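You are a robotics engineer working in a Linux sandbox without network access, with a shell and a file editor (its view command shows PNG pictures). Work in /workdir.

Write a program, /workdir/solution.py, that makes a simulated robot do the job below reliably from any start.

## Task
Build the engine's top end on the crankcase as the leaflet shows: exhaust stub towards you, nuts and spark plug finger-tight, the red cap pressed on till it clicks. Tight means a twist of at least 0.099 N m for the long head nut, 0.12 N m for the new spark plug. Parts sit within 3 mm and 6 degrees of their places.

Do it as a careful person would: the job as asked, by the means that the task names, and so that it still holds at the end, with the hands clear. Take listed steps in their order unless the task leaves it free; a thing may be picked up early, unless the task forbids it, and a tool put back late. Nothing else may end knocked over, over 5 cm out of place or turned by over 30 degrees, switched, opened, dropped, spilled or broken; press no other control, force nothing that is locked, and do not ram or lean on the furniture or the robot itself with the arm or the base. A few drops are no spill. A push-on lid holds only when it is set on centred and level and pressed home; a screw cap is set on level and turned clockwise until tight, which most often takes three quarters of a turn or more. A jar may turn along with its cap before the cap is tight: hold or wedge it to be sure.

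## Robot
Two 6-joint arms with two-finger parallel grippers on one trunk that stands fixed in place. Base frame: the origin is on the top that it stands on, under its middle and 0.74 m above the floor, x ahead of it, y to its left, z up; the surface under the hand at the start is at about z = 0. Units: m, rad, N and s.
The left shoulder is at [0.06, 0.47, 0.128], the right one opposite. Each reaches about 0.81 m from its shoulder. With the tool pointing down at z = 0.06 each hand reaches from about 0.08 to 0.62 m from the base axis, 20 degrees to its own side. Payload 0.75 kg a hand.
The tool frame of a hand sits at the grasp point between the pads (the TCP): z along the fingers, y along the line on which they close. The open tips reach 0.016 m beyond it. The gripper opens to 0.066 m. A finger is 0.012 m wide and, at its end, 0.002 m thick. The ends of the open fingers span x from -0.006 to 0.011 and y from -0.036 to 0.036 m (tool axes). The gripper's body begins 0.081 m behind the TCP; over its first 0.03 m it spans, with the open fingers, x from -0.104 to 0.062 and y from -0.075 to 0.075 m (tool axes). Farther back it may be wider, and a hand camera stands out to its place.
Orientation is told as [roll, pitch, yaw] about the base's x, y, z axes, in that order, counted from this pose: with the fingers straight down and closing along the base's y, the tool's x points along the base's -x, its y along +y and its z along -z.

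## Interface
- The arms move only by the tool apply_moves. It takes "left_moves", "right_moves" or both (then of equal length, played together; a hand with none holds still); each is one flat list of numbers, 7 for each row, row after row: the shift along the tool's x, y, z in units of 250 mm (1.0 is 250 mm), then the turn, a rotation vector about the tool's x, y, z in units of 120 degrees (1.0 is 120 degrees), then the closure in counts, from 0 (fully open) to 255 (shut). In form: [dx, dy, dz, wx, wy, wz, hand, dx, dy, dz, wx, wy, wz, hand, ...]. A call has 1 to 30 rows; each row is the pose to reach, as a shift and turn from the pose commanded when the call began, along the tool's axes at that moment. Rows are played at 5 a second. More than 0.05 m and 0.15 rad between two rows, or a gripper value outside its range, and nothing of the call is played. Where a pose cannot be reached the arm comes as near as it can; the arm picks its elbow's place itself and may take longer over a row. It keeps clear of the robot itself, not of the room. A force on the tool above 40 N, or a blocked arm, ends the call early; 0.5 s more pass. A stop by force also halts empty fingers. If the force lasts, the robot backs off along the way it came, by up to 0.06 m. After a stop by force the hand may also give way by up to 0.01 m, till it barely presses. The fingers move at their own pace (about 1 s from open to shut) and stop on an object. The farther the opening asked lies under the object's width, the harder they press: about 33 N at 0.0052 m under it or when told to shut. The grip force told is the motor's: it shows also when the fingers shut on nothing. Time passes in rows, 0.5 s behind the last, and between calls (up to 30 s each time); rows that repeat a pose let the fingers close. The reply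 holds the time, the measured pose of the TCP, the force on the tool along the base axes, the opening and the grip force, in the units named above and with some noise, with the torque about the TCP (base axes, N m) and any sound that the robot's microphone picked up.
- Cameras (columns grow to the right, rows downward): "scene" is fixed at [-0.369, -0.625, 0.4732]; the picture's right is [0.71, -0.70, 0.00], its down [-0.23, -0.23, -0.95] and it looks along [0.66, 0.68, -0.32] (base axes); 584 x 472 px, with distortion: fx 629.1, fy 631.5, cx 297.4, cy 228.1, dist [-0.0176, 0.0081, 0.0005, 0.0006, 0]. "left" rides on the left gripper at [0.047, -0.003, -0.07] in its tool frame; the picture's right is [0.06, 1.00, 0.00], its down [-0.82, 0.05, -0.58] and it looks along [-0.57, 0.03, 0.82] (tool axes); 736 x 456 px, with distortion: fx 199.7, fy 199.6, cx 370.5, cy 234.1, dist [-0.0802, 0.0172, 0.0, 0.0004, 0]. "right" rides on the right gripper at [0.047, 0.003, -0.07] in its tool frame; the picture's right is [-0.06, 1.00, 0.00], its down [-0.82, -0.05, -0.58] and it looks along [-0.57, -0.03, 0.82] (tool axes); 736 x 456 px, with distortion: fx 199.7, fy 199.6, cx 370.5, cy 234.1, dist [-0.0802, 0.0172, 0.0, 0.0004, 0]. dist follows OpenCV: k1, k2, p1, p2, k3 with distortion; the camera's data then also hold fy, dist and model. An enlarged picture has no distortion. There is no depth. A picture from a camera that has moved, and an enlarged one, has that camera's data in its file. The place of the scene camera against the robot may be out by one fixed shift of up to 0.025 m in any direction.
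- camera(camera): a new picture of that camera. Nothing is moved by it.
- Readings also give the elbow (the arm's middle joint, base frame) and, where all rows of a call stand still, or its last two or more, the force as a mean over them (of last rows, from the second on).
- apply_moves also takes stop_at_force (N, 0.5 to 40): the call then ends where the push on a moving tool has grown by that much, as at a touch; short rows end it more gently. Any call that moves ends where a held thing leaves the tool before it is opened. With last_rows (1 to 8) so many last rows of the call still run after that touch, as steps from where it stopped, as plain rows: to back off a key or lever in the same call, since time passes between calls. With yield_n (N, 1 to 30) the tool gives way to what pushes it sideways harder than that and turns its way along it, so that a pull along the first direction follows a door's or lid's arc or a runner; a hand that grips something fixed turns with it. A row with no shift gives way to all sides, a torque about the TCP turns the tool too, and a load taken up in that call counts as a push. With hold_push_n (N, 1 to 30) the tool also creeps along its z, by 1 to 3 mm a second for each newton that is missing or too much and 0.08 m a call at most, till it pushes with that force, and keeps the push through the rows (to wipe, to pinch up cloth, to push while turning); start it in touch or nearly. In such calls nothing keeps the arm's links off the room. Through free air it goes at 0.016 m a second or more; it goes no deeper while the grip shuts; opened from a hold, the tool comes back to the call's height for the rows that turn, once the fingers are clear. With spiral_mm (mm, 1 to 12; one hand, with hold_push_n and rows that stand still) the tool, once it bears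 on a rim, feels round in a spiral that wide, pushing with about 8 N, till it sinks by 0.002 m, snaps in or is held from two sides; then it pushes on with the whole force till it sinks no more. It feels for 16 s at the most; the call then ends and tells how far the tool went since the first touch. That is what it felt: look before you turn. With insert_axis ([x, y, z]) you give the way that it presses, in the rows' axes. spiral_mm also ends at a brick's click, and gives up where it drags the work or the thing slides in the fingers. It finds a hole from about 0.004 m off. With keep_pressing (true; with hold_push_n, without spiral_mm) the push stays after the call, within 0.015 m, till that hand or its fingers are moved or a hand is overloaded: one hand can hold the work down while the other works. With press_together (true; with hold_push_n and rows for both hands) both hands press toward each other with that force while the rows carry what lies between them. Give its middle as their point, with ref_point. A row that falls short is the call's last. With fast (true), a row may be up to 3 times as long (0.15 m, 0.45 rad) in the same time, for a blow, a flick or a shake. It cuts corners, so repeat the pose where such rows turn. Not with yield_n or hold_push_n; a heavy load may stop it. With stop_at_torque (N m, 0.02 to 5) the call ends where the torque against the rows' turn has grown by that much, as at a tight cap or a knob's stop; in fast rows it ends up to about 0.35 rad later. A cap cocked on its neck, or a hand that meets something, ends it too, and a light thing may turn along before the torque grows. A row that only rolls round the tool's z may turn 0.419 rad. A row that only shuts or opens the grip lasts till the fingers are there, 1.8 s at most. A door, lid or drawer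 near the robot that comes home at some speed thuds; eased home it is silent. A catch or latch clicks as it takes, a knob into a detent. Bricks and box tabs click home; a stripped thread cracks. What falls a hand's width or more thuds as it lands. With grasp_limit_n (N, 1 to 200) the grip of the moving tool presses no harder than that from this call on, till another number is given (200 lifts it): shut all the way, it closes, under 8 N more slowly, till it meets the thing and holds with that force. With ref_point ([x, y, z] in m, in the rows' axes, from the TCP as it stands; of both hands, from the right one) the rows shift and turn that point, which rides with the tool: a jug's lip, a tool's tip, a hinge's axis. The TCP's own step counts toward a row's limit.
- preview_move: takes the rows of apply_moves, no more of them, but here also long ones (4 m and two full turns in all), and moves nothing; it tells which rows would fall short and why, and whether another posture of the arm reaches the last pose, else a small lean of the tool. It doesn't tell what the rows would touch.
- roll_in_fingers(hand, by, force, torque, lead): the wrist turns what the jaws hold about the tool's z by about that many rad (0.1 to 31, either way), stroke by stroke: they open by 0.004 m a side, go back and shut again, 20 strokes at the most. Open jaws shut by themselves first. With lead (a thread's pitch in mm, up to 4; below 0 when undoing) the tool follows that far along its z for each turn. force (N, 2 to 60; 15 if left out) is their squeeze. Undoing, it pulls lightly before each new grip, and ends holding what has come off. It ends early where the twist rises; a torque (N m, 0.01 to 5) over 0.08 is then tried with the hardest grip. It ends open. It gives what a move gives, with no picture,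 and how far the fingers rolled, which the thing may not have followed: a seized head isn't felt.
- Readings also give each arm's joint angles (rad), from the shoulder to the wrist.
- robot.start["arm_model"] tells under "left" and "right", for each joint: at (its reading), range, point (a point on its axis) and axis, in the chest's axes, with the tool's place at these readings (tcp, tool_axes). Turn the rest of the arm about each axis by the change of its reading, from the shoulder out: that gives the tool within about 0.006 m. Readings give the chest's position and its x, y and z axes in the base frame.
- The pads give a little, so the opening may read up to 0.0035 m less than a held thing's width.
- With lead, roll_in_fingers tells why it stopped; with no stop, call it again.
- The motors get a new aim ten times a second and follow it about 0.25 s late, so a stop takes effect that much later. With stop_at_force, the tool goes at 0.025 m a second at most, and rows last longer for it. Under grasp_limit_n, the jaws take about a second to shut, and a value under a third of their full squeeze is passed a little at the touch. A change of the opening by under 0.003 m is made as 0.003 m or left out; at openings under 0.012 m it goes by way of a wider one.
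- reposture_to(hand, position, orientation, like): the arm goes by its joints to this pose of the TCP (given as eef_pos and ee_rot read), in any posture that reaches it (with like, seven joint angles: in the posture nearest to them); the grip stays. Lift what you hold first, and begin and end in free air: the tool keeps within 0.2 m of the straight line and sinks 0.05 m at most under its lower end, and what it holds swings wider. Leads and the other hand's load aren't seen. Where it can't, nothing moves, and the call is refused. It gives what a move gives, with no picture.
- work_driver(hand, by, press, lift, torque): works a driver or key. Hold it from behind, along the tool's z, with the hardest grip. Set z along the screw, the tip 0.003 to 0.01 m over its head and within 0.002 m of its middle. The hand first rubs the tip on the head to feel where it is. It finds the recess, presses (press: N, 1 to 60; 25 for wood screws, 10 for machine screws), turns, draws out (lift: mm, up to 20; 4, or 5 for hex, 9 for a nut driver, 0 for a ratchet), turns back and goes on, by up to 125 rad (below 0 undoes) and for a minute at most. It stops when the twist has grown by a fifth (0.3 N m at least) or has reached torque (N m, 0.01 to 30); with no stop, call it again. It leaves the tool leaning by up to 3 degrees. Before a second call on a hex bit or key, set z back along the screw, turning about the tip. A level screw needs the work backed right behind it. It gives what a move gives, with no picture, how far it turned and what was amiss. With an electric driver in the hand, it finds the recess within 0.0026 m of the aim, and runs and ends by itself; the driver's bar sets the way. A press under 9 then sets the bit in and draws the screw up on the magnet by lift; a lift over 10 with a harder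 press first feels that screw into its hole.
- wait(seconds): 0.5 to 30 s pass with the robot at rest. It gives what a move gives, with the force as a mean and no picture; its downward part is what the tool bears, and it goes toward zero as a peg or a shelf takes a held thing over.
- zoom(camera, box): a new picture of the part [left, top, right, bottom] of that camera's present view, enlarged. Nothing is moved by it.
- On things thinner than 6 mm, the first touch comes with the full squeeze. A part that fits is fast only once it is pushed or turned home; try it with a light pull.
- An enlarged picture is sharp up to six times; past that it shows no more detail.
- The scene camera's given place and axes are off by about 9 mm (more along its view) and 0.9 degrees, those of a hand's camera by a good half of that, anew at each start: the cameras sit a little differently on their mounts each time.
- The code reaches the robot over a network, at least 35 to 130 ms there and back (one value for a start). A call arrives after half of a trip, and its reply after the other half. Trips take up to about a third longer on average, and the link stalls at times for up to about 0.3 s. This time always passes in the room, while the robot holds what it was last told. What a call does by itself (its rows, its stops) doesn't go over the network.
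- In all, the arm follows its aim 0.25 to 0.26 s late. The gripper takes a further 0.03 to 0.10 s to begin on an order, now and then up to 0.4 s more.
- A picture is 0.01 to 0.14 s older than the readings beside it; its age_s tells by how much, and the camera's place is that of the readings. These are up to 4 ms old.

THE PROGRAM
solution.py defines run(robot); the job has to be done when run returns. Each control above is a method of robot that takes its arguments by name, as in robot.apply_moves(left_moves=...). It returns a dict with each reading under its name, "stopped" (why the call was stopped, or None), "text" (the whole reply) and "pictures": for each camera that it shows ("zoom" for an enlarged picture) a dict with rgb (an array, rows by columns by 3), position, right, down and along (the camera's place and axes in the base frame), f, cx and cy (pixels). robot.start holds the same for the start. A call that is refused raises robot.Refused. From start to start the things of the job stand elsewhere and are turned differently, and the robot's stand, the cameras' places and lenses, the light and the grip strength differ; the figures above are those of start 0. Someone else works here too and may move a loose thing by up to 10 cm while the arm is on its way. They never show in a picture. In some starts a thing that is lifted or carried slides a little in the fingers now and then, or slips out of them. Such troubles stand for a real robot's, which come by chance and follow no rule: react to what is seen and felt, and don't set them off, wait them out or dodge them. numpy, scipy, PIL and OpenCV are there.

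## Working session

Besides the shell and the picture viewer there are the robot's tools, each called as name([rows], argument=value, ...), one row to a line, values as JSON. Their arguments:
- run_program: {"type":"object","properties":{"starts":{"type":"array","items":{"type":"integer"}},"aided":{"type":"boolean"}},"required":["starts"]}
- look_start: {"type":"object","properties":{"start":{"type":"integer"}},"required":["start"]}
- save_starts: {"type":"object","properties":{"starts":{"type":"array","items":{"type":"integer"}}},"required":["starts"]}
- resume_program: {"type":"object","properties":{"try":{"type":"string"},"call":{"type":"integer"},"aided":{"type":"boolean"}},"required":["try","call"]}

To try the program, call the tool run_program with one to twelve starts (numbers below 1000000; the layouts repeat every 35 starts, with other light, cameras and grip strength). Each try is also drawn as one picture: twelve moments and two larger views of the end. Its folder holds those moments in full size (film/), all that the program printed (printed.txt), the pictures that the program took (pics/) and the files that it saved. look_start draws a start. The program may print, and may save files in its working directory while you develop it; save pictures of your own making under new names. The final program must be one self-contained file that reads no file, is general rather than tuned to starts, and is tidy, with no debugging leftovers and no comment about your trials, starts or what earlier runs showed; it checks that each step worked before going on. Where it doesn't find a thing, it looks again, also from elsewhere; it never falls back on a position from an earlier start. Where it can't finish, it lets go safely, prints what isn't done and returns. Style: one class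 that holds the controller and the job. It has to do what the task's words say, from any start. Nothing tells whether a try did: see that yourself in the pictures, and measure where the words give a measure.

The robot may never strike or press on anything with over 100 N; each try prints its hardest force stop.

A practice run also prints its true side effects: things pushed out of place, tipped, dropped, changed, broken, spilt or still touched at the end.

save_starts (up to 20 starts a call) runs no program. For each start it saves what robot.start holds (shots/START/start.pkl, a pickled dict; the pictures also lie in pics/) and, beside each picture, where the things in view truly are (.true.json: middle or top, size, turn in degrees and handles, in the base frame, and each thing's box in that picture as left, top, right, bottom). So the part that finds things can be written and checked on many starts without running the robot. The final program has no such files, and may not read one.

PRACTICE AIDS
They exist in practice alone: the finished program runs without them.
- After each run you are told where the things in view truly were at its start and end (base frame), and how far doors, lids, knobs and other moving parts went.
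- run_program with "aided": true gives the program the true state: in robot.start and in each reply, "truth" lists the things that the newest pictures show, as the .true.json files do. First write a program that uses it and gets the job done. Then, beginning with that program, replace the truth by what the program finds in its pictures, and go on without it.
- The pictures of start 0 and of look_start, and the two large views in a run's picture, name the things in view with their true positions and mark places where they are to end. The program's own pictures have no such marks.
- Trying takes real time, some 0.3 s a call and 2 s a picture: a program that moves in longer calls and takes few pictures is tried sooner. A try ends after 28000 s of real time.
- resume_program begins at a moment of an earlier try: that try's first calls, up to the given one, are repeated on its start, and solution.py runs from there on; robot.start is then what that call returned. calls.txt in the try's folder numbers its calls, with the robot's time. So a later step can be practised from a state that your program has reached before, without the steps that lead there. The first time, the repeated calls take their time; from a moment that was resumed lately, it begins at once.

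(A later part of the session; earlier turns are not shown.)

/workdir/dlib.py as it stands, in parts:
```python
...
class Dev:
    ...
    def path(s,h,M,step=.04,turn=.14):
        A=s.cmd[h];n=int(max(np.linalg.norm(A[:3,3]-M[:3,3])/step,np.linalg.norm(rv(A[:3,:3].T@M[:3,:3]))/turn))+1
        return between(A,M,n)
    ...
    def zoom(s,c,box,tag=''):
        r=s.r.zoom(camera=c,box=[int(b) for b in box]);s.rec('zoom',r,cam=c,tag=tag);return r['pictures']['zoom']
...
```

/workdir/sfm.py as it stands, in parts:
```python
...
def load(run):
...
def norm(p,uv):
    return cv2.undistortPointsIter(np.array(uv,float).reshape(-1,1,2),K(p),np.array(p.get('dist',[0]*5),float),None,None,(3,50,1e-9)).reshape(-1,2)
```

```bash
cd /workdir && grep -n "head gasket\|head_gasket\|GASKETS" final.py; cat judge.py; ls runs/056_start620 | head; ls runs/056_start620/pics | wc -l
```

```text
272:    "head gasket": gasket_shape(),
301:GASKETS = ("base gasket", "head gasket")
304:         "base gasket": (2, 0, 4), "head gasket": (2, 0, 4)}
306:STOCK = {"board": 1, "barrel": 1, "head": 1, "head gasket": 1, "base gasket": 1, "cap": 1, "plug": 1, "washer": 4, "nut": 4,
309:COLOUR_RINGS = {"base gasket": prism(circle(27), 2, 2), "head gasket": prism(circle(27), 2, 2), "washer": prism(circle(6), 3, 3),
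320:    ("barrel", 1, (0, -10, 10, -18, 18), STUD_TOP, 4.5), ("head gasket", 4, SLANTS, STUD_TOP, 4.5),
329:         + [("dowel", (*at, 132.5), 14) for at in DOWEL_STUDS] + [("head gasket", (0, 0, 139.3), 22), ("head", (0, 0, 141.3), 0)]
1002:        return (np.median(tints @ [1, -1]) > 0.43) == (item.kind == "head gasket")
1006:        raised = 15 * MM * (kind in GASKETS)
1054:        tilts = dice.uniform(0, 1, count) ** 1.5 * (np.pi / 2 if kind in GASKETS else 0.9)
1083:            order = np.argsort(-merits * (kind in GASKETS or turns[:, 2, 2] > 0.6))[:20 * each]
1118:            if kind in GASKETS and item.pose[2, 3] > 12 * MM and not is_askew(item):
1611:        if item.kind in (*GASKETS, "barrel"):
1797:            return pose if item.kind in (*GASKETS, "washer") else shifted(pose, max(0.5 * MM - gap, 0) * UP)
1944:            if best is None or best.cost > 7 + 7 * (kind in GASKETS) + 2 * (kind == "washer") + 6 * attempt:
2348:        if step.kind in GASKETS:
2361:                and (step.kind not in GASKETS or max(self.see_gasket(None, placed)) > 0.4)):
"""judge.py NNN : end state of aided runs from the logged truth, plus troubles"""
import pickle,glob,sys,re,numpy as np
S=[(-28,28),(28,-28),(28,28),(-28,-28)]
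SEATS=[('dowel',*a,68) for a in S[:2]]+[('base gasket',0,0,69),('barrel',-15,0,104.5)]+[('dowel',*a,139.5) for a in S[:2]]+[('head gasket',0,0,140),('cylinder head',0,0,156)]+[('washer',*a,160.5) for a in S]+[('nut',*a,174) for a in S]+[('spark plug',0,0,193),('plug cap',0,0,223)]
for d in sorted(glob.glob(f'/workdir/runs/{sys.argv[1]}_start*')):
    try: C=pickle.load(open(d+'/calls.pkl','rb'))
    except Exception: print(d,'no calls');continue
    last={};eng=None
    for c in C:
        for t in c['reply'].get('truth',[]):
            if 'cylinder head' in t['name'] and abs(t['centre'][2]-.156)<.003: eng=np.round((np.array(t['centre'][:2])-[.045,.02])/.05)*.05+[.045,.02]
    bad=[]
    if eng is not None:
        for k,(w,*p) in enumerate(SEATS):
            p=np.array(p)+[*eng*1e3,0];o=None
            for c in C:
                for t in c['reply'].get('truth',[]):
                    e=np.array(t['centre'])*1e3-p
                    if w in t['name'] and np.linalg.norm(e[:2])<12 and abs(e[2])<25: o=(e,t.get('tilt',0))
            if o is None: bad.append((k,w,'none'))
            elif np.linalg.norm(o[0])>2.3 or min(o[1],180-o[1])>4: bad.append((k,w,o[0].round(0).tolist(),o[1]))
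    L=open(d+'/log.txt').read();k=-1;T=[]
    for l in L.split('\n'):
        m=re.search(r'==== STEP (\d+)',l)
        if m: k=int(m.group(1))
        m=re.search(r'\[(\d+) p(\d+)\] TROUBLE (.*)',l)
        if m: T.append(f'{k}@{m.group(1)}/p{m.group(2)} '+m.group(3).replace('the ','')[:42])
    tq=[round(float(np.mean(eval(m)[-3:])),2) for m in re.findall(r'tighten True (\[[^\]]*\])',L)]
    print(d.split('start')[1],'L%d'%(int(d.split('start')[1])%35),'OK' if eng is not None and not bad else ('BAD',bad[:5]),tq,re.findall(r'END (.*)',L),'CRASH' if 'Traceback' in L else '')
    if T: print('     ',' | '.join(T[:8]),'...%d'%len(T) if len(T)>8 else '')
calls.txt
film
film.png
pics
printed.txt
solution.py
1588
```

```bash
cd /workdir && ls start0/pics shots | head -60; python - <<'E'
import json,glob
for f in sorted(glob.glob('shots/0/pics/*.true.json'))[:1]:
    d=json.load(open(f))
    print(f)
    for t in (d if isinstance(d,list) else d.get('things',d)):
        print(t)
E
```

```text
shots:
0
1
10
11
12
13
14
15
16
17
18
19
2
20
21
22
23
24
25
26
27
28
29
3
30
31
32
33
34
4
5
6
7
8
9

start0/pics:
000_left.json
000_left.png
000_right.json
000_right.png
000_scene.json
000_scene.png
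shots/0/pics/000_left.true.json
{'name': 'grey base gasket', 'centre': [0.278, 0.267, 0.016], 'size': [0.076, 0.076, 0.002], 'yaw': -87.0, 'tilt': 0, 'foot_top_z': [0.015, 0.017], 'box': [465, 108, 525, 160]}
{'name': 'copper head gasket', 'centre': [0.417, 0.292, 0.016], 'size': [0.076, 0.076, 0.002], 'yaw': -96.0, 'tilt': 0, 'foot_top_z': [0.015, 0.017], 'box': [460, 190, 503, 221]}
{'name': 'black cylinder barrel', 'centre': [0.407, 0.161, 0.035], 'size': [0.082, 0.112, 0.07], 'yaw': -60.0, 'tilt': 0, 'foot_top_z': [0.0, 0.07], 'box': [392, 175, 446, 245]}
{'name': 'finned cylinder head', 'centre': [0.221, 0.113, 0.015], 'size': [0.084, 0.084, 0.03], 'yaw': 30.0, 'tilt': 0, 'foot_top_z': [0.0, 0.03], 'box': [369, 38, 442, 125]}
{'name': 'hollow dowel', 'centre': [0.28, -0.286, 0.016], 'size': [0.01, 0.01, 0.014], 'yaw': -11.0, 'tilt': 0, 'foot_top_z': [0.009, 0.023], 'box': [141, 118, 155, 126]}
{'name': 'thick washer', 'centre': [0.308, -0.162, 0.021], 'size': [0.016, 0.016, 0.003], 'yaw': -90.0, 'tilt': 0, 'foot_top_z': [0.019, 0.022], 'box': [224, 137, 235, 149]}
{'name': 'hollow dowel', 'centre': [0.507, -0.248, 0.007], 'size': [0.01, 0.01, 0.014], 'yaw': -25.0, 'tilt': 0, 'foot_top_z': [0.0, 0.014]}
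{'name': 'thick washer', 'centre': [0.308, -0.206, 0.021], 'size': [0.016, 0.016, 0.003], 'yaw': -90.0, 'tilt': 0, 'foot_top_z': [0.019, 0.022], 'box': [197, 137, 209, 148]}
{'name': 'hollow dowel', 'centre': [0.149, -0.197, 0.007], 'size': [0.01, 0.01, 0.014], 'yaw': 147.0, 'tilt': 0, 'foot_top_z': [0.0, 0.014], 'box': [149, -12, 172, 8]}
{'name': 'thick washer', 'centre': [0.308, -0.25, 0.021], 'size': [0.016, 0.016, 0.003], 'yaw': -90.0, 'tilt': 0, 'foot_top_z': [0.019, 0.022], 'box': [171, 136, 183, 148]}
{'name': 'thick washer', 'centre': [0.308, -0.294, 0.021], 'size': [0.016, 0.016, 0.003], 'yaw': -90.0, 'tilt': 0, 'foot_top_z': [0.019, 0.022], 'box': [144, 137, 157, 148]}
{'name': 'long head nut', 'centre': [0.196, -0.006, 0.007], 'size': [0.013, 0.015, 0.024], 'yaw': 144.0, 'tilt': 90, 'foot_top_z': [0.0, 0.013], 'box': [312, 48, 333, 70]}
{'name': 'long head nut', 'centre': [0.416, -0.022, 0.007], 'size': [0.013, 0.015, 0.024], 'yaw': -150.0, 'tilt': 90, 'foot_top_z': [0.0, 0.013], 'box': [316, 195, 330, 207]}
{'name': 'long head nut', 'centre': [0.418, -0.271, 0.016], 'size': [0.013, 0.015, 0.024], 'yaw': -54.0, 'tilt': 90, 'foot_top_z': [0.009, 0.022], 'box': [191, 194, 200, 208]}
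{'name': 'long head nut', 'centre': [0.494, -0.027, 0.007], 'size': [0.013, 0.015, 0.024], 'yaw': 122.0, 'tilt': 90, 'foot_top_z': [0.0, 0.013], 'box': [317, 228, 329, 240]}
{'name': 'new spark plug', 'centre': [0.171, -0.117, 0.01], 'size': [0.024, 0.021, 0.069], 'yaw': 60.0, 'tilt': 90, 'foot_top_z': [0.0, 0.021], 'box': [222, -8, 248, 62]}
```

View /workdir/start0/pics/000_scene.png

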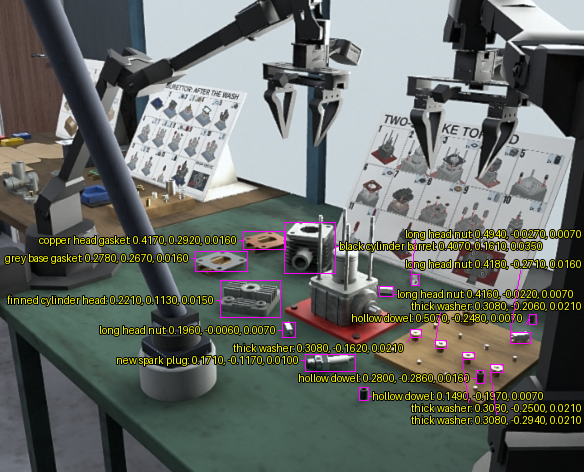

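```bash
cd /workdir && cat mz.py; head -30 runs/056_start602/calls.txt | cut -c1-160; ls runs/056_start602/pics | head -30; ls v | head -50
```

```text
"""mz.py RUN cols scale n,n,n : montage of a final run's pictures by file number"""
from dev import *
import sys
ims=[label(cv2.imread(glob.glob(f'/workdir/runs/{sys.argv[1]}/pics/{int(n):03d}_*.png')[0])[...,::-1],n) for n in sys.argv[4].split(',')]
grid(ims,int(sys.argv[2]),'/workdir/v/a.png',float(sys.argv[3]))
1 2.8 s apply_moves
2 6.0 s apply_moves
3 7.2 s apply_moves
4 7.3 s camera
5 8.9 s apply_moves
6 9.0 s camera
7 12.8 s apply_moves
8 12.9 s camera
9 14.6 s apply_moves
10 14.7 s camera
11 18.3 s apply_moves
12 18.4 s camera
13 21.4 s apply_moves
14 21.5 s camera
15 23.5 s apply_moves
16 23.6 s camera
17 26.4 s apply_moves
18 26.5 s camera
19 29.2 s apply_moves
20 29.3 s camera
21 31.4 s apply_moves
22 31.4 s camera
23 34.1 s apply_moves
24 34.2 s camera
25 38.0 s apply_moves
26 38.1 s camera
27 41.3 s apply_moves
28 41.4 s camera
29 43.6 s apply_moves
30 43.7 s camera
000_left.json
000_left.png
000_right.json
000_right.png
000_scene.json
000_scene.png
005_left.json
005_left.png
007_left.json
007_left.png
010_left.json
010_left.png
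012_left.json
012_left.png
015_left.json
015_left.png
017_left.json
017_left.png
020_left.json
020_left.png
022_left.json
022_left.png
025_left.json
025_left.png
027_left.json
027_left.png
029_left.json
029_left.png
032_left.json
032_left.png
a.png
adj1.pkl
adj12.pkl
adj14.pkl
adj2.pkl
adj22.pkl
adj23.pkl
adj26.pkl
adj29.pkl
adj33.pkl
adj4.pkl
adj5.pkl
adj8.pkl
b.png
b516.pkl
c.png
c1.txt
c2.txt
cases.pkl
cov1.txt
cov2.txt
f0.txt
f1.txt
f2.png
f6.png
l0.png
l1.png
l2.png
large0.pkl
mos0.npy
mos1.npy
mos10.npy
mos11.npy
mos2.npy
mos3.npy
mos4.npy
mos5.npy
mos6.npy
mos7.npy
mos8.npy
mos9.npy
o0.txt
o1.txt
o2.txt
p0.txt
p1.txt
pose516.pkl
poses7.pkl
rep_037_start293.pkl
rep_037_start300.pkl
```

```bash
cd /workdir && python - <<'E'
import json,glob,numpy as np,cv2
run='runs/056_start602/pics/'
def load(f):
    d=json.load(open(f)); return d
fs=sorted(glob.glob(run+'*_left.json'),key=lambda f:int(f.split('/')[-1].split('_')[0]))
print(load(fs[3]))
out=[]
for name,c,yaw,stop in [('base',[0.269,0.378,0.017],-72,0),('head',[0.383,0.326,0.017],-109,0)]:
    cand=[]
    for f in fs[:170]:
        d=load(f)
        p=np.array(d['position']);R=np.array([d['right'],d['down'],d['along']])
        v=R@(np.array(c)-p)
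        if v[2]>0.03 and abs(v[0]/v[2])<0.6 and -0.8<v[1]/v[2]<0.15: cand.append((np.linalg.norm(v),f))
    cand.sort()
    print(name,cand[:6])
    row=[]
    for _,f in cand[:4]:
        d=load(f);im=cv2.imread(f.replace('.json','.png'))
        p=np.array(d['position']);R=np.array([d['right'],d['down'],d['along']])
        a=np.radians(yaw);g=np.linspace(-.065,.065,330);X,Y=np.meshgrid(g,-g)
        P=np.stack([c[0]+X*np.cos(a)-Y*np.sin(a),c[1]+X*np.sin(a)+Y*np.cos(a),0*X+c[2]],-1)
        L=(P-p)@R.T;u=L[...,0]/L[...,2];v=L[...,1]/L[...,2];r2=u*u+v*v;k=d['dist'];rad=1+k[0]*r2+k[1]*r2*r2
        row.append(cv2.remap(im,(u*rad*d['f']+d['cx']).astype('f'),(v*rad*d.get('fy',d['f'])+d['cy']).astype('f'),cv2.INTER_CUBIC))
    out.append(np.hstack(row))
cv2.imwrite('v/a.png',np.vstack(out))
E
```

```text
{'position': [0.4159, 0.4073, 0.3487], 'right': [0.6159, -0.7329, 0.2888], 'down': [-0.7862, -0.5952, 0.166], 'along': [0.0501, -0.3294, -0.9429], 'f': 199.7, 'cx': 370.5, 'cy': 234.1, 'fy': 199.6, 'dist': [-0.0802, 0.0172, 0.0, 0.0004, 0], 'model': 'radial', 'age_s': 0.022}
base [(np.float64(0.3123845844852258), 'runs/056_start602/pics/005_left.json'), (np.float64(0.35736674460530243), 'runs/056_start602/pics/034_left.json'), (np.float64(0.39971351665405597), 'runs/056_start602/pics/017_left.json')]
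head [(np.float64(0.3431159201274129), 'runs/056_start602/pics/010_left.json'), (np.float64(0.3444463588733499), 'runs/056_start602/pics/039_left.json'), (np.float64(0.3527934852388167), 'runs/056_start602/pics/005_left.json'), (np.float64(0.3868431060567065), 'runs/056_start602/pics/017_left.json'), (np.float64(0.4364989718915438), 'runs/056_start602/pics/000_left.json')]Traceback (most recent call last):
  File "<stdin>", line 26, in <module>
    return _nx.concatenate(arrs, 0, dtype=dtype, casting=casting)
           ~~~~~~~~~~~~~~~^^^^^^^^^^^^^^^^^^^^^^^^^^^^^^^^^^^^^^^
ValueError: all the input array dimensions except for the concatenation axis must match exactly, but along dimension 1, the array at index 0 has size 990 and the array at index 1 has size 1320
```

View /workdir/v/a.png

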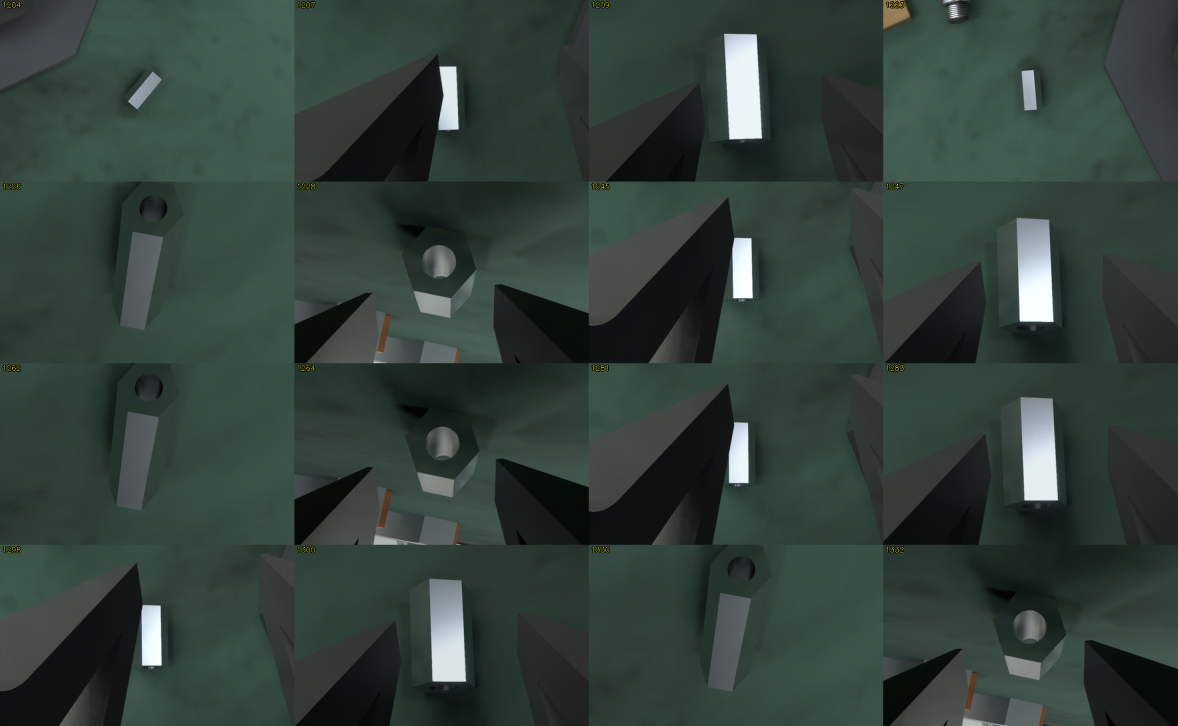

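```bash
cd /workdir && python - <<'E'
import json,glob,numpy as np,cv2
run='runs/056_start602/pics/'
load=lambda f:json.load(open(f))
fs=sorted(glob.glob(run+'*.json'),key=lambda f:int(f.split('/')[-1].split('_')[0]))
out=[]
for name,c,yaw in [('base',[0.269,0.378,0.017],-72),('head',[0.383,0.326,0.017],-109)]:
    cand=[]
    for f in fs[:420]:
        d=load(f)
        p=np.array(d['position']);R=np.array([d['right'],d['down'],d['along']])
        v=R@(np.array(c)-p)
        if v[2]>0.03 and abs(v[0]/v[2])<0.9 and -1<v[1]/v[2]<0.5: cand.append((round(float(np.linalg.norm(v)),3),f))
    cand.sort()
    print(name,cand[:6])
    row=[]
    for _,f in cand[:4]:
        d=load(f);im=cv2.imread(f.replace('.json','.png'))
        p=np.array(d['position']);R=np.array([d['right'],d['down'],d['along']])
        a=np.radians(yaw);g=np.linspace(-.07,.07,330);X,Y=np.meshgrid(g,-g)
        P=np.stack([c[0]+X*np.cos(a)-Y*np.sin(a),c[1]+X*np.sin(a)+Y*np.cos(a),0*X+c[2]],-1)
        L=(P-p)@R.T;u=L[...,0]/L[...,2];v=L[...,1]/L[...,2];r2=u*u+v*v;k=d.get('dist') or [0,0];rad=1+k[0]*r2+k[1]*r2*r2
        row.append(cv2.remap(im,(u*rad*d['f']+d['cx']).astype('f'),(v*rad*d.get('fy',d['f'])+d['cy']).astype('f'),cv2.INTER_CUBIC))
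    while len(row)<4: row.append(np.zeros((330,330,3),np.uint8))
    out.append(np.hstack(row))
cv2.imwrite('v/gaskets.png',np.vstack(out))
E
```

```text
base [(0.092, 'runs/056_start602/pics/269_zoom.json'), (0.103, 'runs/056_start602/pics/266_zoom.json'), (0.163, 'runs/056_start602/pics/264_zoom.json'), (0.289, 'runs/056_start602/pics/260_zoom.json'), (0.291, 'runs/056_start602/pics/093_zoom.json'), (0.295, 'runs/056_start602/pics/458_zoom.json')]
head [(0.093, 'runs/056_start602/pics/542_zoom.json'), (0.103, 'runs/056_start602/pics/539_zoom.json'), (0.162, 'runs/056_start602/pics/537_zoom.json'), (0.165, 'runs/056_start602/pics/269_zoom.json'), (0.172, 'runs/056_start602/pics/266_zoom.json'), (0.213, 'runs/056_start602/pics/264_zoom.json')]
```

View /workdir/v/gaskets.png

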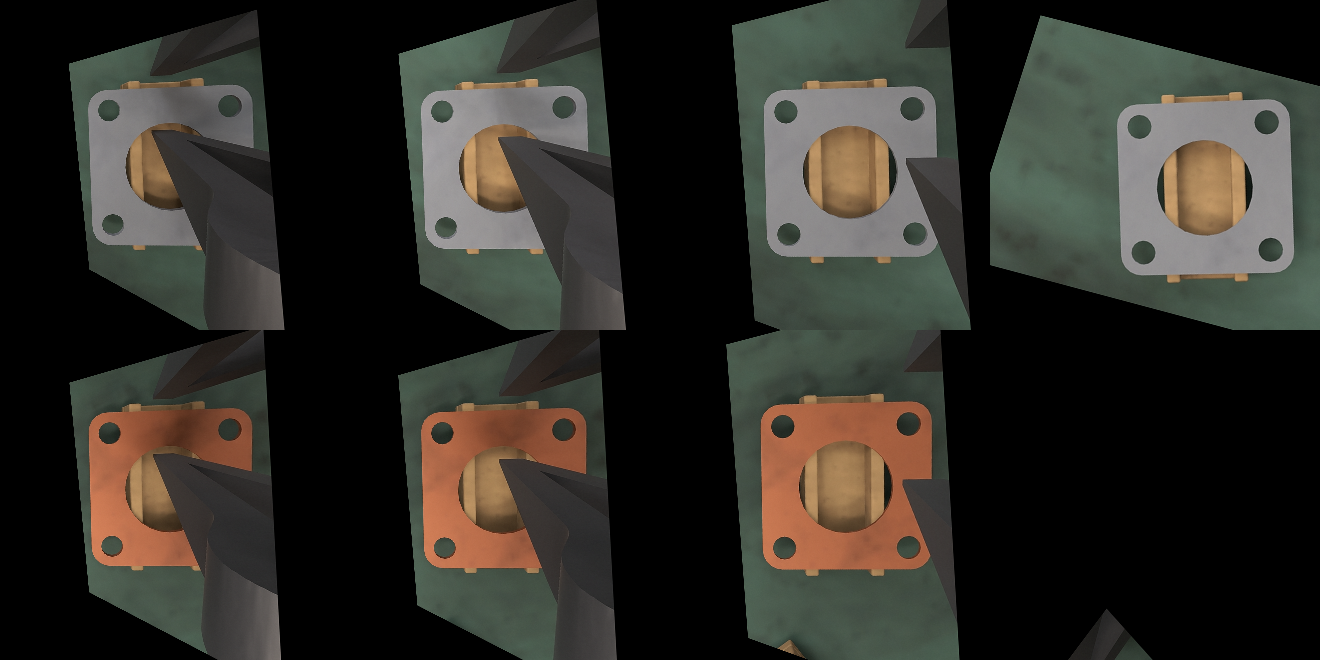

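```bash
cd /workdir && ls runs/056_start602/film; python - <<'E'
import json,glob,numpy as np,cv2,os
eng={602:(.245,.02),605:(.295,.02),609:(.245,.02),611:(.295,.07),614:(.295,-.03),617:(.245,.02),620:(.245,.12),624:(.295,.07),626:(.295,-.03),628:(.245,.02)}
tiles=[]
for s,(x,y) in eng.items():
    fs=sorted(glob.glob(f'runs/056_start{s}/pics/*.json'),key=lambda f:int(f.split('/')[-1].split('_')[0]))
    f=fs[-1];d=json.load(open(f));im=cv2.imread(f.replace('.json','.png'))
    im=cv2.resize(im,(368,228),interpolation=cv2.INTER_AREA)
    cv2.putText(im,f'{s} {os.path.basename(f)[:-5]}',(4,14),0,.5,(0,255,255),1)
    tiles.append(im)
tiles+=[np.zeros_like(tiles[0])]*2
cv2.imwrite('v/ends056.png',np.vstack([np.hstack(tiles[i:i+4]) for i in (0,4,8)]))
tiles=[]
for s in eng:
    im=cv2.imread(sorted(glob.glob(f'runs/056_start{s}/film/*.png'))[-1]) if 0 else cv2.imread(f'runs/056_start{s}/film.png')[400:600,995:1245]
    im=cv2.resize(im,None,fx=1.4,fy=1.4,interpolation=cv2.INTER_CUBIC);cv2.putText(im,str(s),(4,14),0,.5,(0,0,255),2);tiles.append(im)
tiles+=[np.zeros_like(tiles[0])]*2
cv2.imwrite('v/films056.png',np.vstack([np.hstack(tiles[i:i+4]) for i in (0,4,8)]))
E
```

```text
00_0s.png
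01_50s.png
02_113s.png
03_214s.png
04_333s.png
05_514s.png
06_784s.png
07_969s.png
08_1194s.png
09_1477s.png
10_1824s.png
11_2170s.png
```

View /workdir/v/ends056.png

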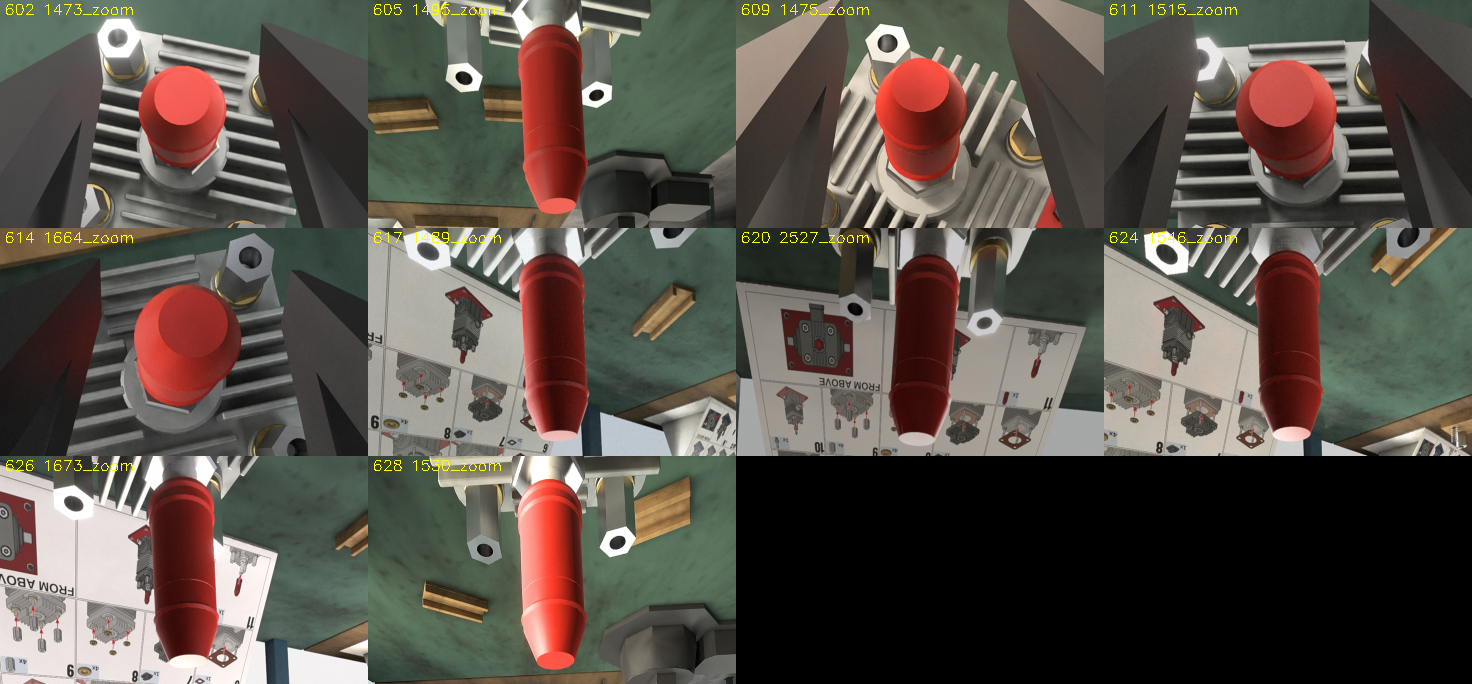

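View /workdir/v/films056.png

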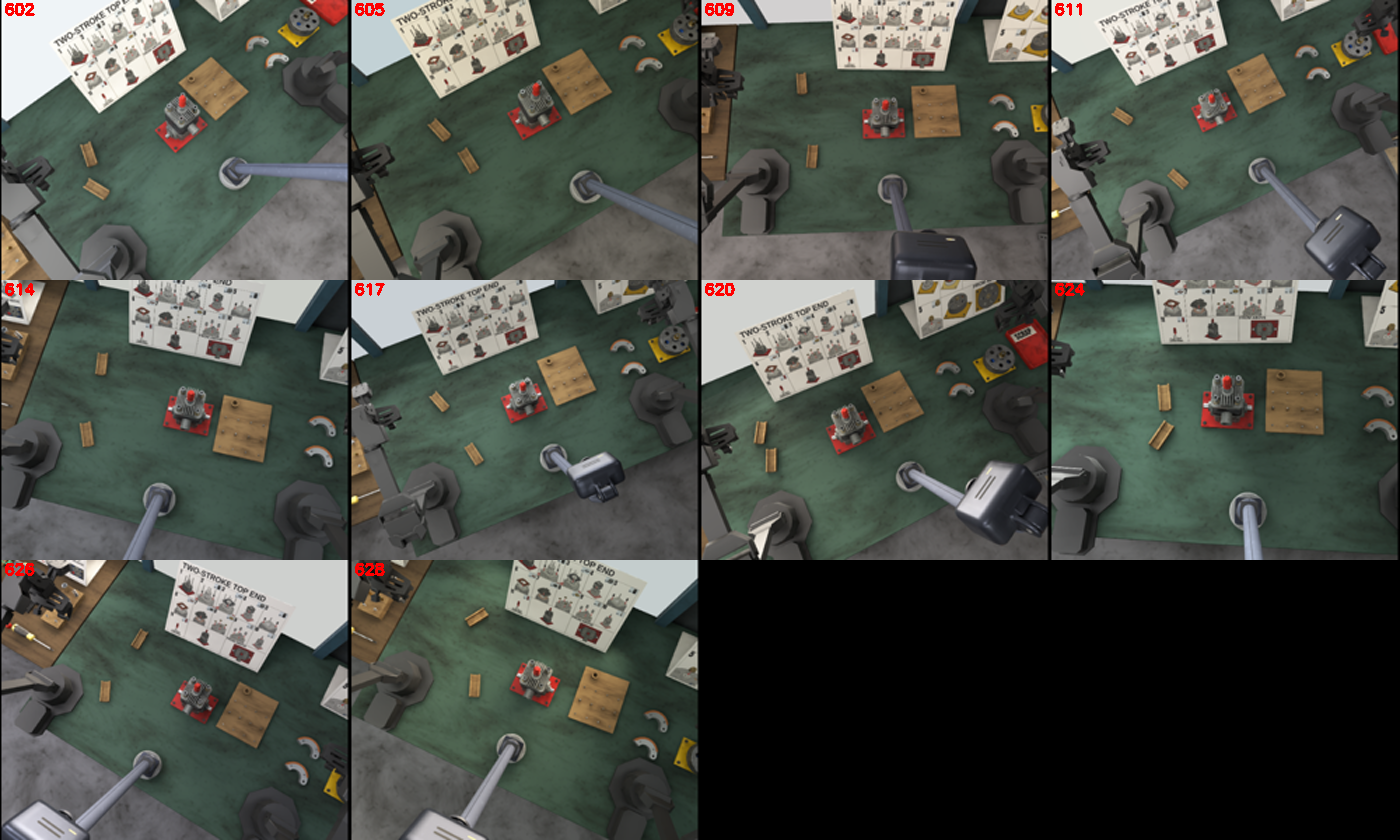

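```bash
cd /workdir && grep -n "def see_gasket" -A22 final.py | head -40; sed -n 2335,2444p final.py
```

```text
2207:    def see_gasket(self, hand, gasket):
2208-        """How well a close-up bears out that a gasket lies flat on its seat, and how well that it hangs on a dowel or on both."""
2209-        hand = hand or self.camera_over(gasket)
2210-        seat = self.sight_engine(hand, self.engine.pose) @ inverse(self.engine.pose) @ gasket.pose
2211-        picture = self.close_up(hand, carry(seat, gasket.shape.points), 5 * MM)
2212-        slant = self.engine.pose[:3, :3] @ [0.06, 0.06, 0]
2213-        supports = []
2214-        for rise, side, tilt in ((0, 0, 0.3), (7, 0, 0.3), (4, 1, 1.5), (4, -1, 1.5)):
2215-            rival = thing(gasket.kind, nudged(seat, np.r_[rise * MM * UP, side * slant]))
2216-            support = self.fit(rival, [picture], freedom([1, 1, 1], [tilt, tilt, 0.5]), 3 * MM, self.near(gasket, picture))
2217-            supports.append(support * self.has_own_colour(rival, [picture]))
2218-        return supports[0], max(supports[1:])
2219-
2220-    def nudge_corner(self, step, stud):
2221-        """Pushes the corner at which a gasket hangs on a dowel to and fro between the open fingertips, so that it drops."""
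2222-        place = self.engine.pose @ frame(step.seat + np.array([*stud, 4.2]) * MM, about_z(np.arctan2(stud[1], stud[0])))
2223-        hand, pose, tip, _ = self.tips_over(step.part, place, 28 * MM, LENGTHWISE)
2224-        self.glide(hand, pose)
2225-        for aside in (7.5, -7.5):
2226-            self.settle(hand, pose, tip, sideways=1.5 * MM, tries=3)
2227-            self.follow(hand, self.line_to(hand, pose @ frame([0, aside * MM, 0])) + self.line_to(hand, pose)[-1:], 0.05)
2228-        self.rise(hand)
2229-
            resisting = self.stroke(hand, step)
        raise RuntimeError(f"the {part.kind} does not get tight")

    # ---- the job ----

    def make_fast(self, hand, step):
        """Sees to it that a part on the engine is home; the hand is the one still round it, or None."""
        if step.kind in TORQUES:
            return self.screw_down(hand, step)
        if hand is not None:
            self.rise(hand)
        if step.kind == "dowel" and hand is not None:
            return self.press_home(step.part)
        if step.kind in GASKETS:
            return self.ease_down(hand, step)
        height = self.check_seat(hand, step)
        if not self.has_clicked() if step.kind == "cap" else height > 1.8 * MM:
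            self.press_home(step.part)

    def follow_up_slip(self, step):
        """Sees whether a part that slipped has come to lie in its place; otherwise everything is looked over anew."""
        part, self.slipped = self.slipped, None
        seats = turned_about(self.engine.pose @ frame(step.seat), FITTINGS[step.kind].alike)
        seat = min(seats, key=lambda seat: np.linalg.norm(step_between(seat, part.pose)[3:]))
        placed = thing(step.kind, shifted(seat, 5 * MM * UP * (step.kind in TORQUES)), fixed=True)
        if (part.kind == step.kind and np.linalg.norm((part.pose - seat)[:2, 3]) < 0.012
                and (step.kind not in GASKETS or max(self.see_gasket(None, placed)) > 0.4)):
            step.part = placed
            self.things.append(placed)
        else:
            self.fallen = part
            self.take_stock()

    def recover(self):
        """Gets both hands empty and into free air."""
        for hand, arm in self.arms.items():
            self.relax(hand)
            if not self.holds(hand):
                if arm.held is not None:
                    self.slipped = self.in_hand(hand)
                arm.held = arm.grip = None
                if arm.closure == 255:
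                    self.set_opening(hand, self.opening(hand) + 10 * MM)
            self.rise(hand)
        for hand, arm in self.arms.items():
            if arm.held is not None:
                self.put_back(hand)

    def persist(self, action, *arguments):
        """Tries an action up to eight times, clearing the hands between tries."""
        self.failed = []
        for attempt in range(8):
            try:
                self.trying = []
                if attempt:
                    self.recover()
                return action(*arguments)
            except self.troubles as trouble:
                self.failed += self.trying
                if attempt == 7:
                    raise
                print(f"Trying again: {trouble}.")

    def get_ready(self):
        """Calibrates the arms and finds everything."""
        survey = self.survey()
        self.calibrate(survey)
        self.find_fixtures(survey)
        for hand in SIDE:
            self.relax(hand)
        close = self.inspect_bench()
        self.adjust_errors(survey + close, *self.match_patches(survey + close, 5), 0.0016)
        self.find_fixtures(survey + close)
        self.take_stock(close)

    def do_step(self, step):
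        if self.slipped is not None:
            self.follow_up_slip(step)
        elif self.fallen is not None and self.fallen.kind in LARGE:
            self.take_stock()
        if step.kind == "barrel" and step.part is None and self.fallen is None:
            self.clear_corners()
        self.make_fast(self.put_on(step) if step.part is None else None, step)

    def withdraw(self):
        self.recover()
        for hand in SIDE:
            self.park(hand)

    def build(self):
        """Does the leaflet's steps in their order, and ends with the hands clear."""
        steps = [Record(kind=kind, seat=np.array(seat) * MM, clear=clear * MM, part=None, nudges=0, torque=0.0, done=False)
                 for kind, seat, clear in STEPS]
        try:
            self.persist(self.get_ready)
            for step in steps:
                self.persist(self.do_step, step)
                step.done = True
            twists = ", ".join(f"{step.kind} {step.torque:.2f}" for step in steps if step.kind in TORQUES)
            print(f"The top end is built. Twists at the wrist in N m: {twists}.")
        except self.troubles as trouble:
            print(f"Stopped: {trouble}. Not done: {', '.join(step.kind for step in steps if not step.done)}.")
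        try:
            self.persist(self.withdraw)
        except self.troubles as trouble:
            print(f"The hands could not be drawn back: {trouble}.")


def run(robot):
    EngineBuilder(robot).build()
```

```bash
cd /workdir && python - <<'E'
import json,glob,numpy as np
fs=sorted(glob.glob('runs/056_start620/pics/*.json'),key=lambda f:int(f.split('/')[-1].split('_')[0]))
E=np.array([.245,.12])
o=[]
for f in fs:
    d=json.load(open(f));p=np.array(d['position']);a=np.array(d['along'])
    n=f.split('/')[-1][:-5]
    t=(0.14-p[2])/a[2] if a[2]<-.1 else 0
    q=p+t*a
    o.append(f"{n.replace('_zoom','z').replace('_left','L').replace('_right','R')}{'*' if np.linalg.norm(q[:2]-E)<.07 else ''}")
print(' '.join(o))
E
```

```text
000L 000_scene 000R 004L 007L 009L 012L 014L 017L 019L 021L 024L 026L 028L 031L 033L 036L 038L 042R 044R 047R 049R 052R 054R 056R 059R 062R 064R 066R 069R 071R 074R 076R 083z 085z 088z 090z 092z 094z 097z 099z* 101z 105z 107z 109z 111z 114z 116z 118z 120z 122z 126z 129z 132z 137z 142z* 143z* 146z* 147z* 152z* 160z 169z 182z 197z 201z 205z 207z 209z 213z 214z 217z 218z 223z 232z 246z 259z 270z 279z* 280z* 283z 297z 306z 313z 321z* 322z* 324z* 325z* 327z 331z 333z 336z 340z 341z 345z* 355z* 356z* 359z 362z 364z 370z 374z 375z 380z 387z* 388z* 391z 394z 396z 403z 408z* 409z* 412z* 413z* 418z* 425z* 433z* 438z 441z 443z 448z 452z 453z 457z 458z 463z 474z 478z 485z 493z* 497z 501z 503z 508z 512z 513z 517z* 526z* 527z* 531z 534z 536z 539z 543z 544z 548z 554z* 555z* 560z 564z 566z 569z 573z* 574z* 577z* 578z* 581z* 585z* 586z* 590z 593z 595z 602z 606z* 607z* 610z* 611z* 620z* 624z* 625z* 628z 633z 635z 641z 645z* 646z* 650z* 651z* 655z* 659z* 660z* 663z 668z 670z 673z 677z 678z 681z* 682z* 687z* 691z* 696z* 697z* 700z 701z 708z 710z 712z 714z 716z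 718z 720z 722z 724z 727z 729z 731z 733z 735z 737z 739z 741z 743z 746z 748z* 751z* 753z 755z 757z 760z 762z 764z 766z 768z 771z 773z 775z 777z 779z 781z 784z 786z 788z 791z 793z 795z 797z 799z 801z 804z 806z 808z 811z 813z* 815z* 817z 819z 821z 824z 827z 829z 831z 833z 836z 838z 840z 842z 844z 846z 848z 850z* 852z 855z 857z 859z 861z 863z 865z 867z 869z 871z 875z 877z* 879z* 881z 883z 885z 888z 890z 892z 894z 897z* 903z 905z 907z 909z 912z 914z 916z 918z 920z 923z 925z 927z 929z 931z 933z 936z 938z* 940z 943z 945z* 947z* 949z 951z 953z 957z 959z 961z 963z 966z 968z 970z 972z 974z 976z 978z 980z 982z* 984z 987z 989z 991z 993z 995z 997z 1000z 1002z* 1004z 1008z 1010z* 1012z* 1014z 1016z 1018z 1021z 1023z 1025z 1027z 1029z 1032z 1034z 1036z 1038z 1040z 1042z 1044z 1046z* 1048z 1051z 1053z 1055z 1058z 1060z 1062z 1064z 1066z 1068z 1071z 1073z* 1075z* 1077z 1079z 1081z 1084z 1086z 1088z 1090z 1092z 1099z 1101z 1103z 1105z 1107z 1109z 1111z* 1114z 1116z 1119z 1121z 1123z 1125z 1127z 1129z 1131z 1133z 1135z 1138z 1140z* 1142z* 1144z 1146z 1148z 1151z 1153z 1155z 1157z 1159z 1162z 1165z 1167z 1169z 1171z 1173z 1175z 1177z* 1179z 1182z 1184z 1186z 1188z 1190z 1192z 1194z 1196z 1198z 1201z 1203z* 1205z* 1207z 1209z 1211z 1214z 1216z 1218z 1220z 1222z 1226z 1228z 1230z 1232z 1234z 1236z 1238z* 1240z 1242z 1245z 1247z 1249z 1251z 1253z 1255z 1258z 1260z 1262z 1265z 1267z* 1269z* 1271z 1273z 1275z 1278z 1280z 1282z 1284z 1287z 1293z 1296z 1298z 1300z 1302z 1304z 1306z 1308z* 1310z 1312z 1315z 1317z 1319z 1321z 1323z 1325z 1328z 1330z 1332z 1335z 1337z* 1339z* 1341z 1343z 1345z 1349z 1351z 1353z 1355z 1357z 1360z 1362z 1364z 1366z 1368z 1370z 1372z 1374z* 1376z 1379z 1381z 1383z 1385z 1387z 1389z 1392z 1394z 1396z 1399z 1401z* 1403z* 1405z 1407z 1409z 1412z 1415z 1417z 1419z 1421z 1424z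 1426z 1428z 1430z 1432z 1434z 1436z 1438z 1440z 1443z 1445z 1447z 1449z 1451z 1453z 1455z 1457z* 1459z 1462z 1464z* 1466z* 1468z 1470z 1472z 1475z 1477z 1479z 1481z 1483z 1491z 1493z 1495z 1497z 1499z 1501z 1503z 1505z* 1507z 1510z 1512z 1514z 1516z 1518z 1520z 1522z 1524z* 1526z 1529z 1531z* 1533z* 1535z 1537z 1539z 1542z 1544z 1546z 1548z 1551z 1553z 1555z 1557z 1559z 1561z 1563z 1565z 1567z* 1569z 1572z 1575z 1577z 1579z 1581z 1583z 1585z 1587z 1589z 1592z 1594z* 1596z* 1598z 1600z 1602z 1605z 1607z 1609z 1611z 1613z 1616z 1618z 1620z 1622z 1624z 1626z 1628z 1630z* 1632z 1635z 1637z 1639z 1641z 1643z 1645z 1647z 1649z* 1651z 1654z 1656z* 1658z* 1660z 1662z 1664z 1668z 1670z 1672z 1675z 1678z* 1680z* 1693z 1697z 1699z 1701z 1703z 1705z 1707z 1709z 1711z* 1713z 1716z 1718z 1720z 1722z 1724z 1726z 1728z 1730z* 1732z 1736z* 1738z* 1740z* 1742z 1744z 1746z 1748z 1752z 1754z 1766z 1770z* 1771z* 1776z* 1777z* 1788z* 1792z* 1793z* 1796z 1800z 1802z 1805z 1809z 1819z 1822z 1824z 1832z 1836z* 1837z* 1840z* 1841z* 1847z* 1852z* 1855z* 1864z 1872z* 1882z* 1892z* 1900z* 1908z* 1916z* 1923z* 1938z* 1943z 1947z 1949z 1958z 1962z 1971z 1974z 1976z 1983z 1987z 1988z 1991z 1992z 1995z 1998z 2007z* 2016z* 2024z* 2032z* 2041z* 2050z* 2058z* 2069z 2078z 2083z 2086z 2088z 2099z 2103z 2113z 2116z 2118z 2124z 2128z* 2129z* 2133z* 2134z* 2141z* 2145z* 2148z* 2158z* 2166z* 2176z* 2185z* 2195z* 2203z* 2213z* 2226z* 2236z* 2241z 2244z 2246z 2249z 2253z 2261z 2265z 2267z 2270z 2274z* 2275z* 2279z* 2280z* 2282z* 2286z* 2294z* 2304z* 2313z* 2326z* 2336z* 2348z* 2360z* 2369z* 2382z* 2386z 2390z 2392z 2397z 2402z 2410z 2414z 2416z 2423z 2428z* 2429z* 2433z* 2434z* 2443z* 2451z* 2461z* 2470z* 2478z* 2490z* 2494z 2498z 2500z 2503z 2507z 2508z 2514z 2515z 2526z 2527z
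```

```bash
cd /workdir && python mz.py 056_start620 5 0.4 152,160,197,279,321,345,387,425,433,493,517,560,581,624,655,659,681,687,691,696,1678,1680,1736,1740,1752,1754,1766,1770,1788,1792
```

```text
(no output)
```

View /workdir/v/a.png

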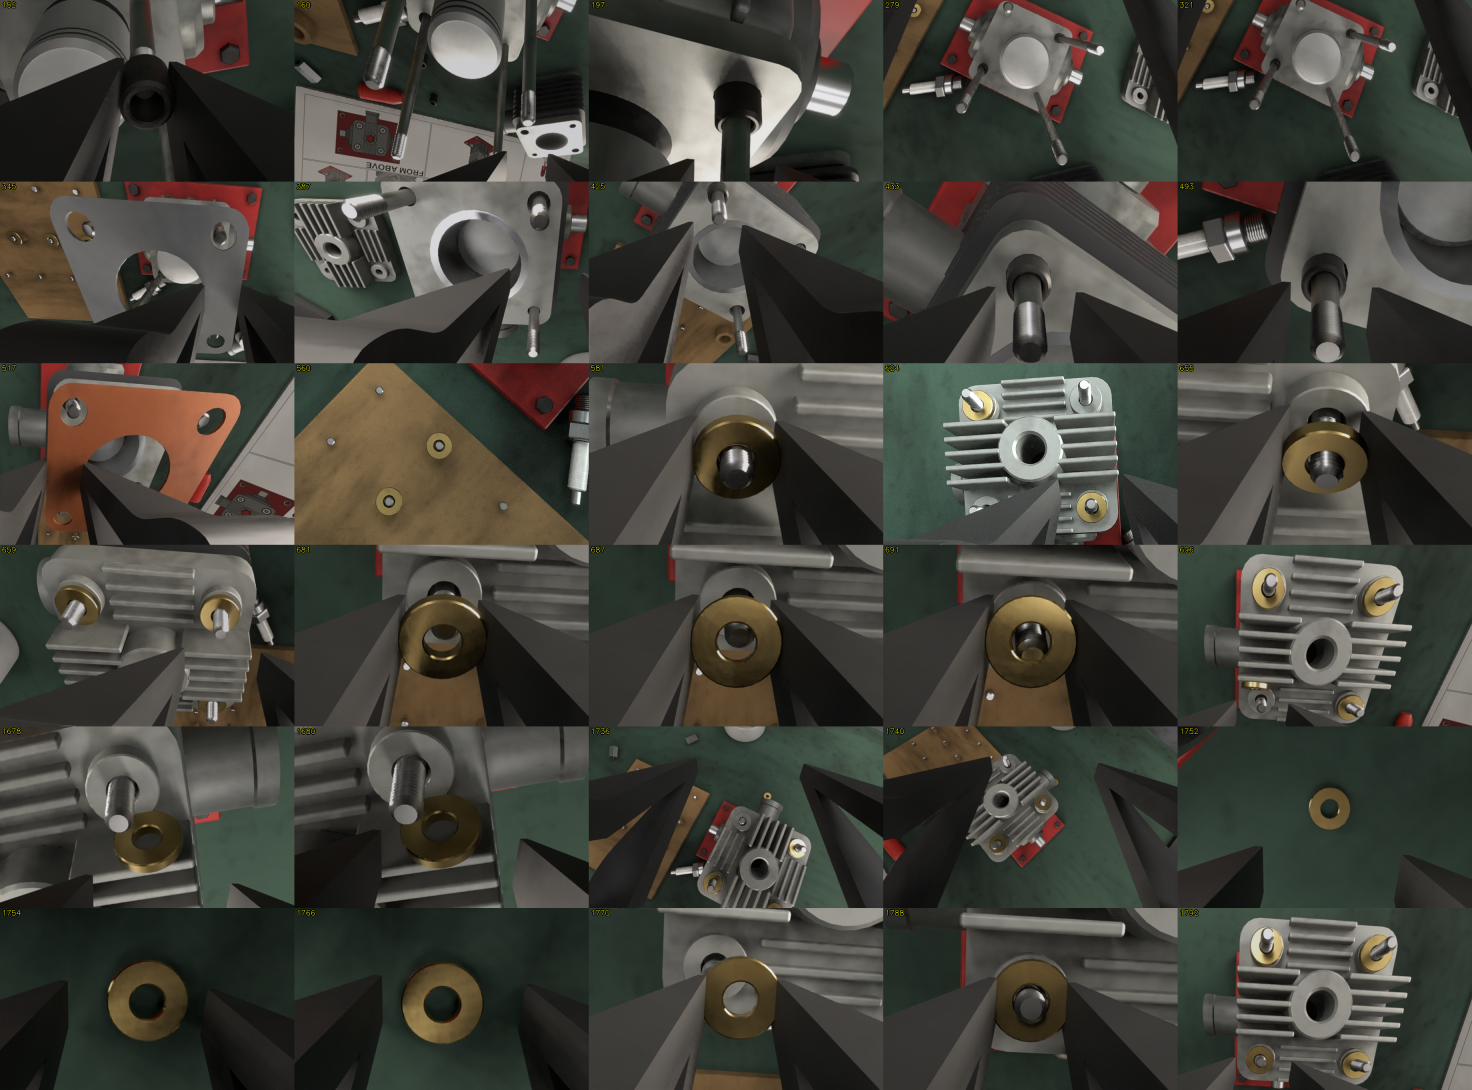

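```bash
cd /workdir && python - <<'E'
import json,glob,numpy as np,cv2
eng={602:(.245,.02),605:(.295,.02),609:(.245,.02),611:(.295,.07),614:(.295,-.03),617:(.245,.02),620:(.245,.12),624:(.295,.07),626:(.295,-.03),628:(.245,.02)}
rows=[]
for s,(x,y) in eng.items():
    fs=sorted(glob.glob(f'runs/056_start{s}/pics/*zoom.json'),key=lambda f:int(f.split('/')[-1].split('_')[0]))
    D=[json.load(open(f)) for f in fs];row=[]
    for z in (.072,.143):
        for dx,dy in ((-.028,.028),(.028,-.028)):
            c=np.array([x+dx,y+dy,z]);best=None
            for f,d in zip(fs,D):
                n=int(f.split('/')[-1].split('_')[0])
                if n>(380 if z<.1 else 640): break
                v=np.array([d['right'],d['down'],d['along']])@(c-np.array(d['position']))
                if v[2]<.04 or v[2]>.16: continue
                u=v[:2]/v[2]*d['f']+[d['cx'],d['cy']]
                width=736/d['f']*v[2]
                if np.linalg.norm((u-[368,228])/d['f']*v[2])<.013 and width<.1: best=(f,n) if best is None or n-best[1]<(140 if z<.1 else 60) else best
            im=cv2.resize(cv2.imread(best[0].replace('.json','.png')),(184,114),interpolation=cv2.INTER_AREA) if best else np.zeros((114,184,3),np.uint8)
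            cv2.putText(im,f'{s} {best[1] if best else None}',(2,11),0,.4,(0,255,255),1);row.append(im)
    rows.append(np.hstack(row))
cv2.imwrite('v/dowels056.png',np.hstack([np.vstack(rows[:5]),np.vstack(rows[5:])]))
E
python mz.py 056_start620 3 0.62 673,677,678,681,682,687,691,696,697; sed -n '655,680p' runs/056_start620/calls.txt | tr '\n' ';'
```

```text
655 818.4 s reposture_to;656 819.1 s apply_moves;657 819.9 s reposture_to;658 820.6 s apply_moves;659 824.0 s apply_moves;660 824.1 s zoom;661 825.9 s apply_moves;662 825.9 s zoom;663 827.4 s apply_moves;664 827.4 s zoom;665 828.9 s apply_moves;666 829.0 s zoom;667 830.8 s apply_moves;668 830.9 s zoom;669 832.7 s apply_moves;670 832.7 s zoom;671 834.1 s apply_moves;672 834.2 s zoom;673 835.6 s apply_moves;674 835.6 s zoom;675 837.5 s apply_moves;676 837.5 s zoom;677 841.8 s apply_moves;678 844.5 s apply_moves;679 844.6 s zoom;680 846.4 s apply_moves;
```

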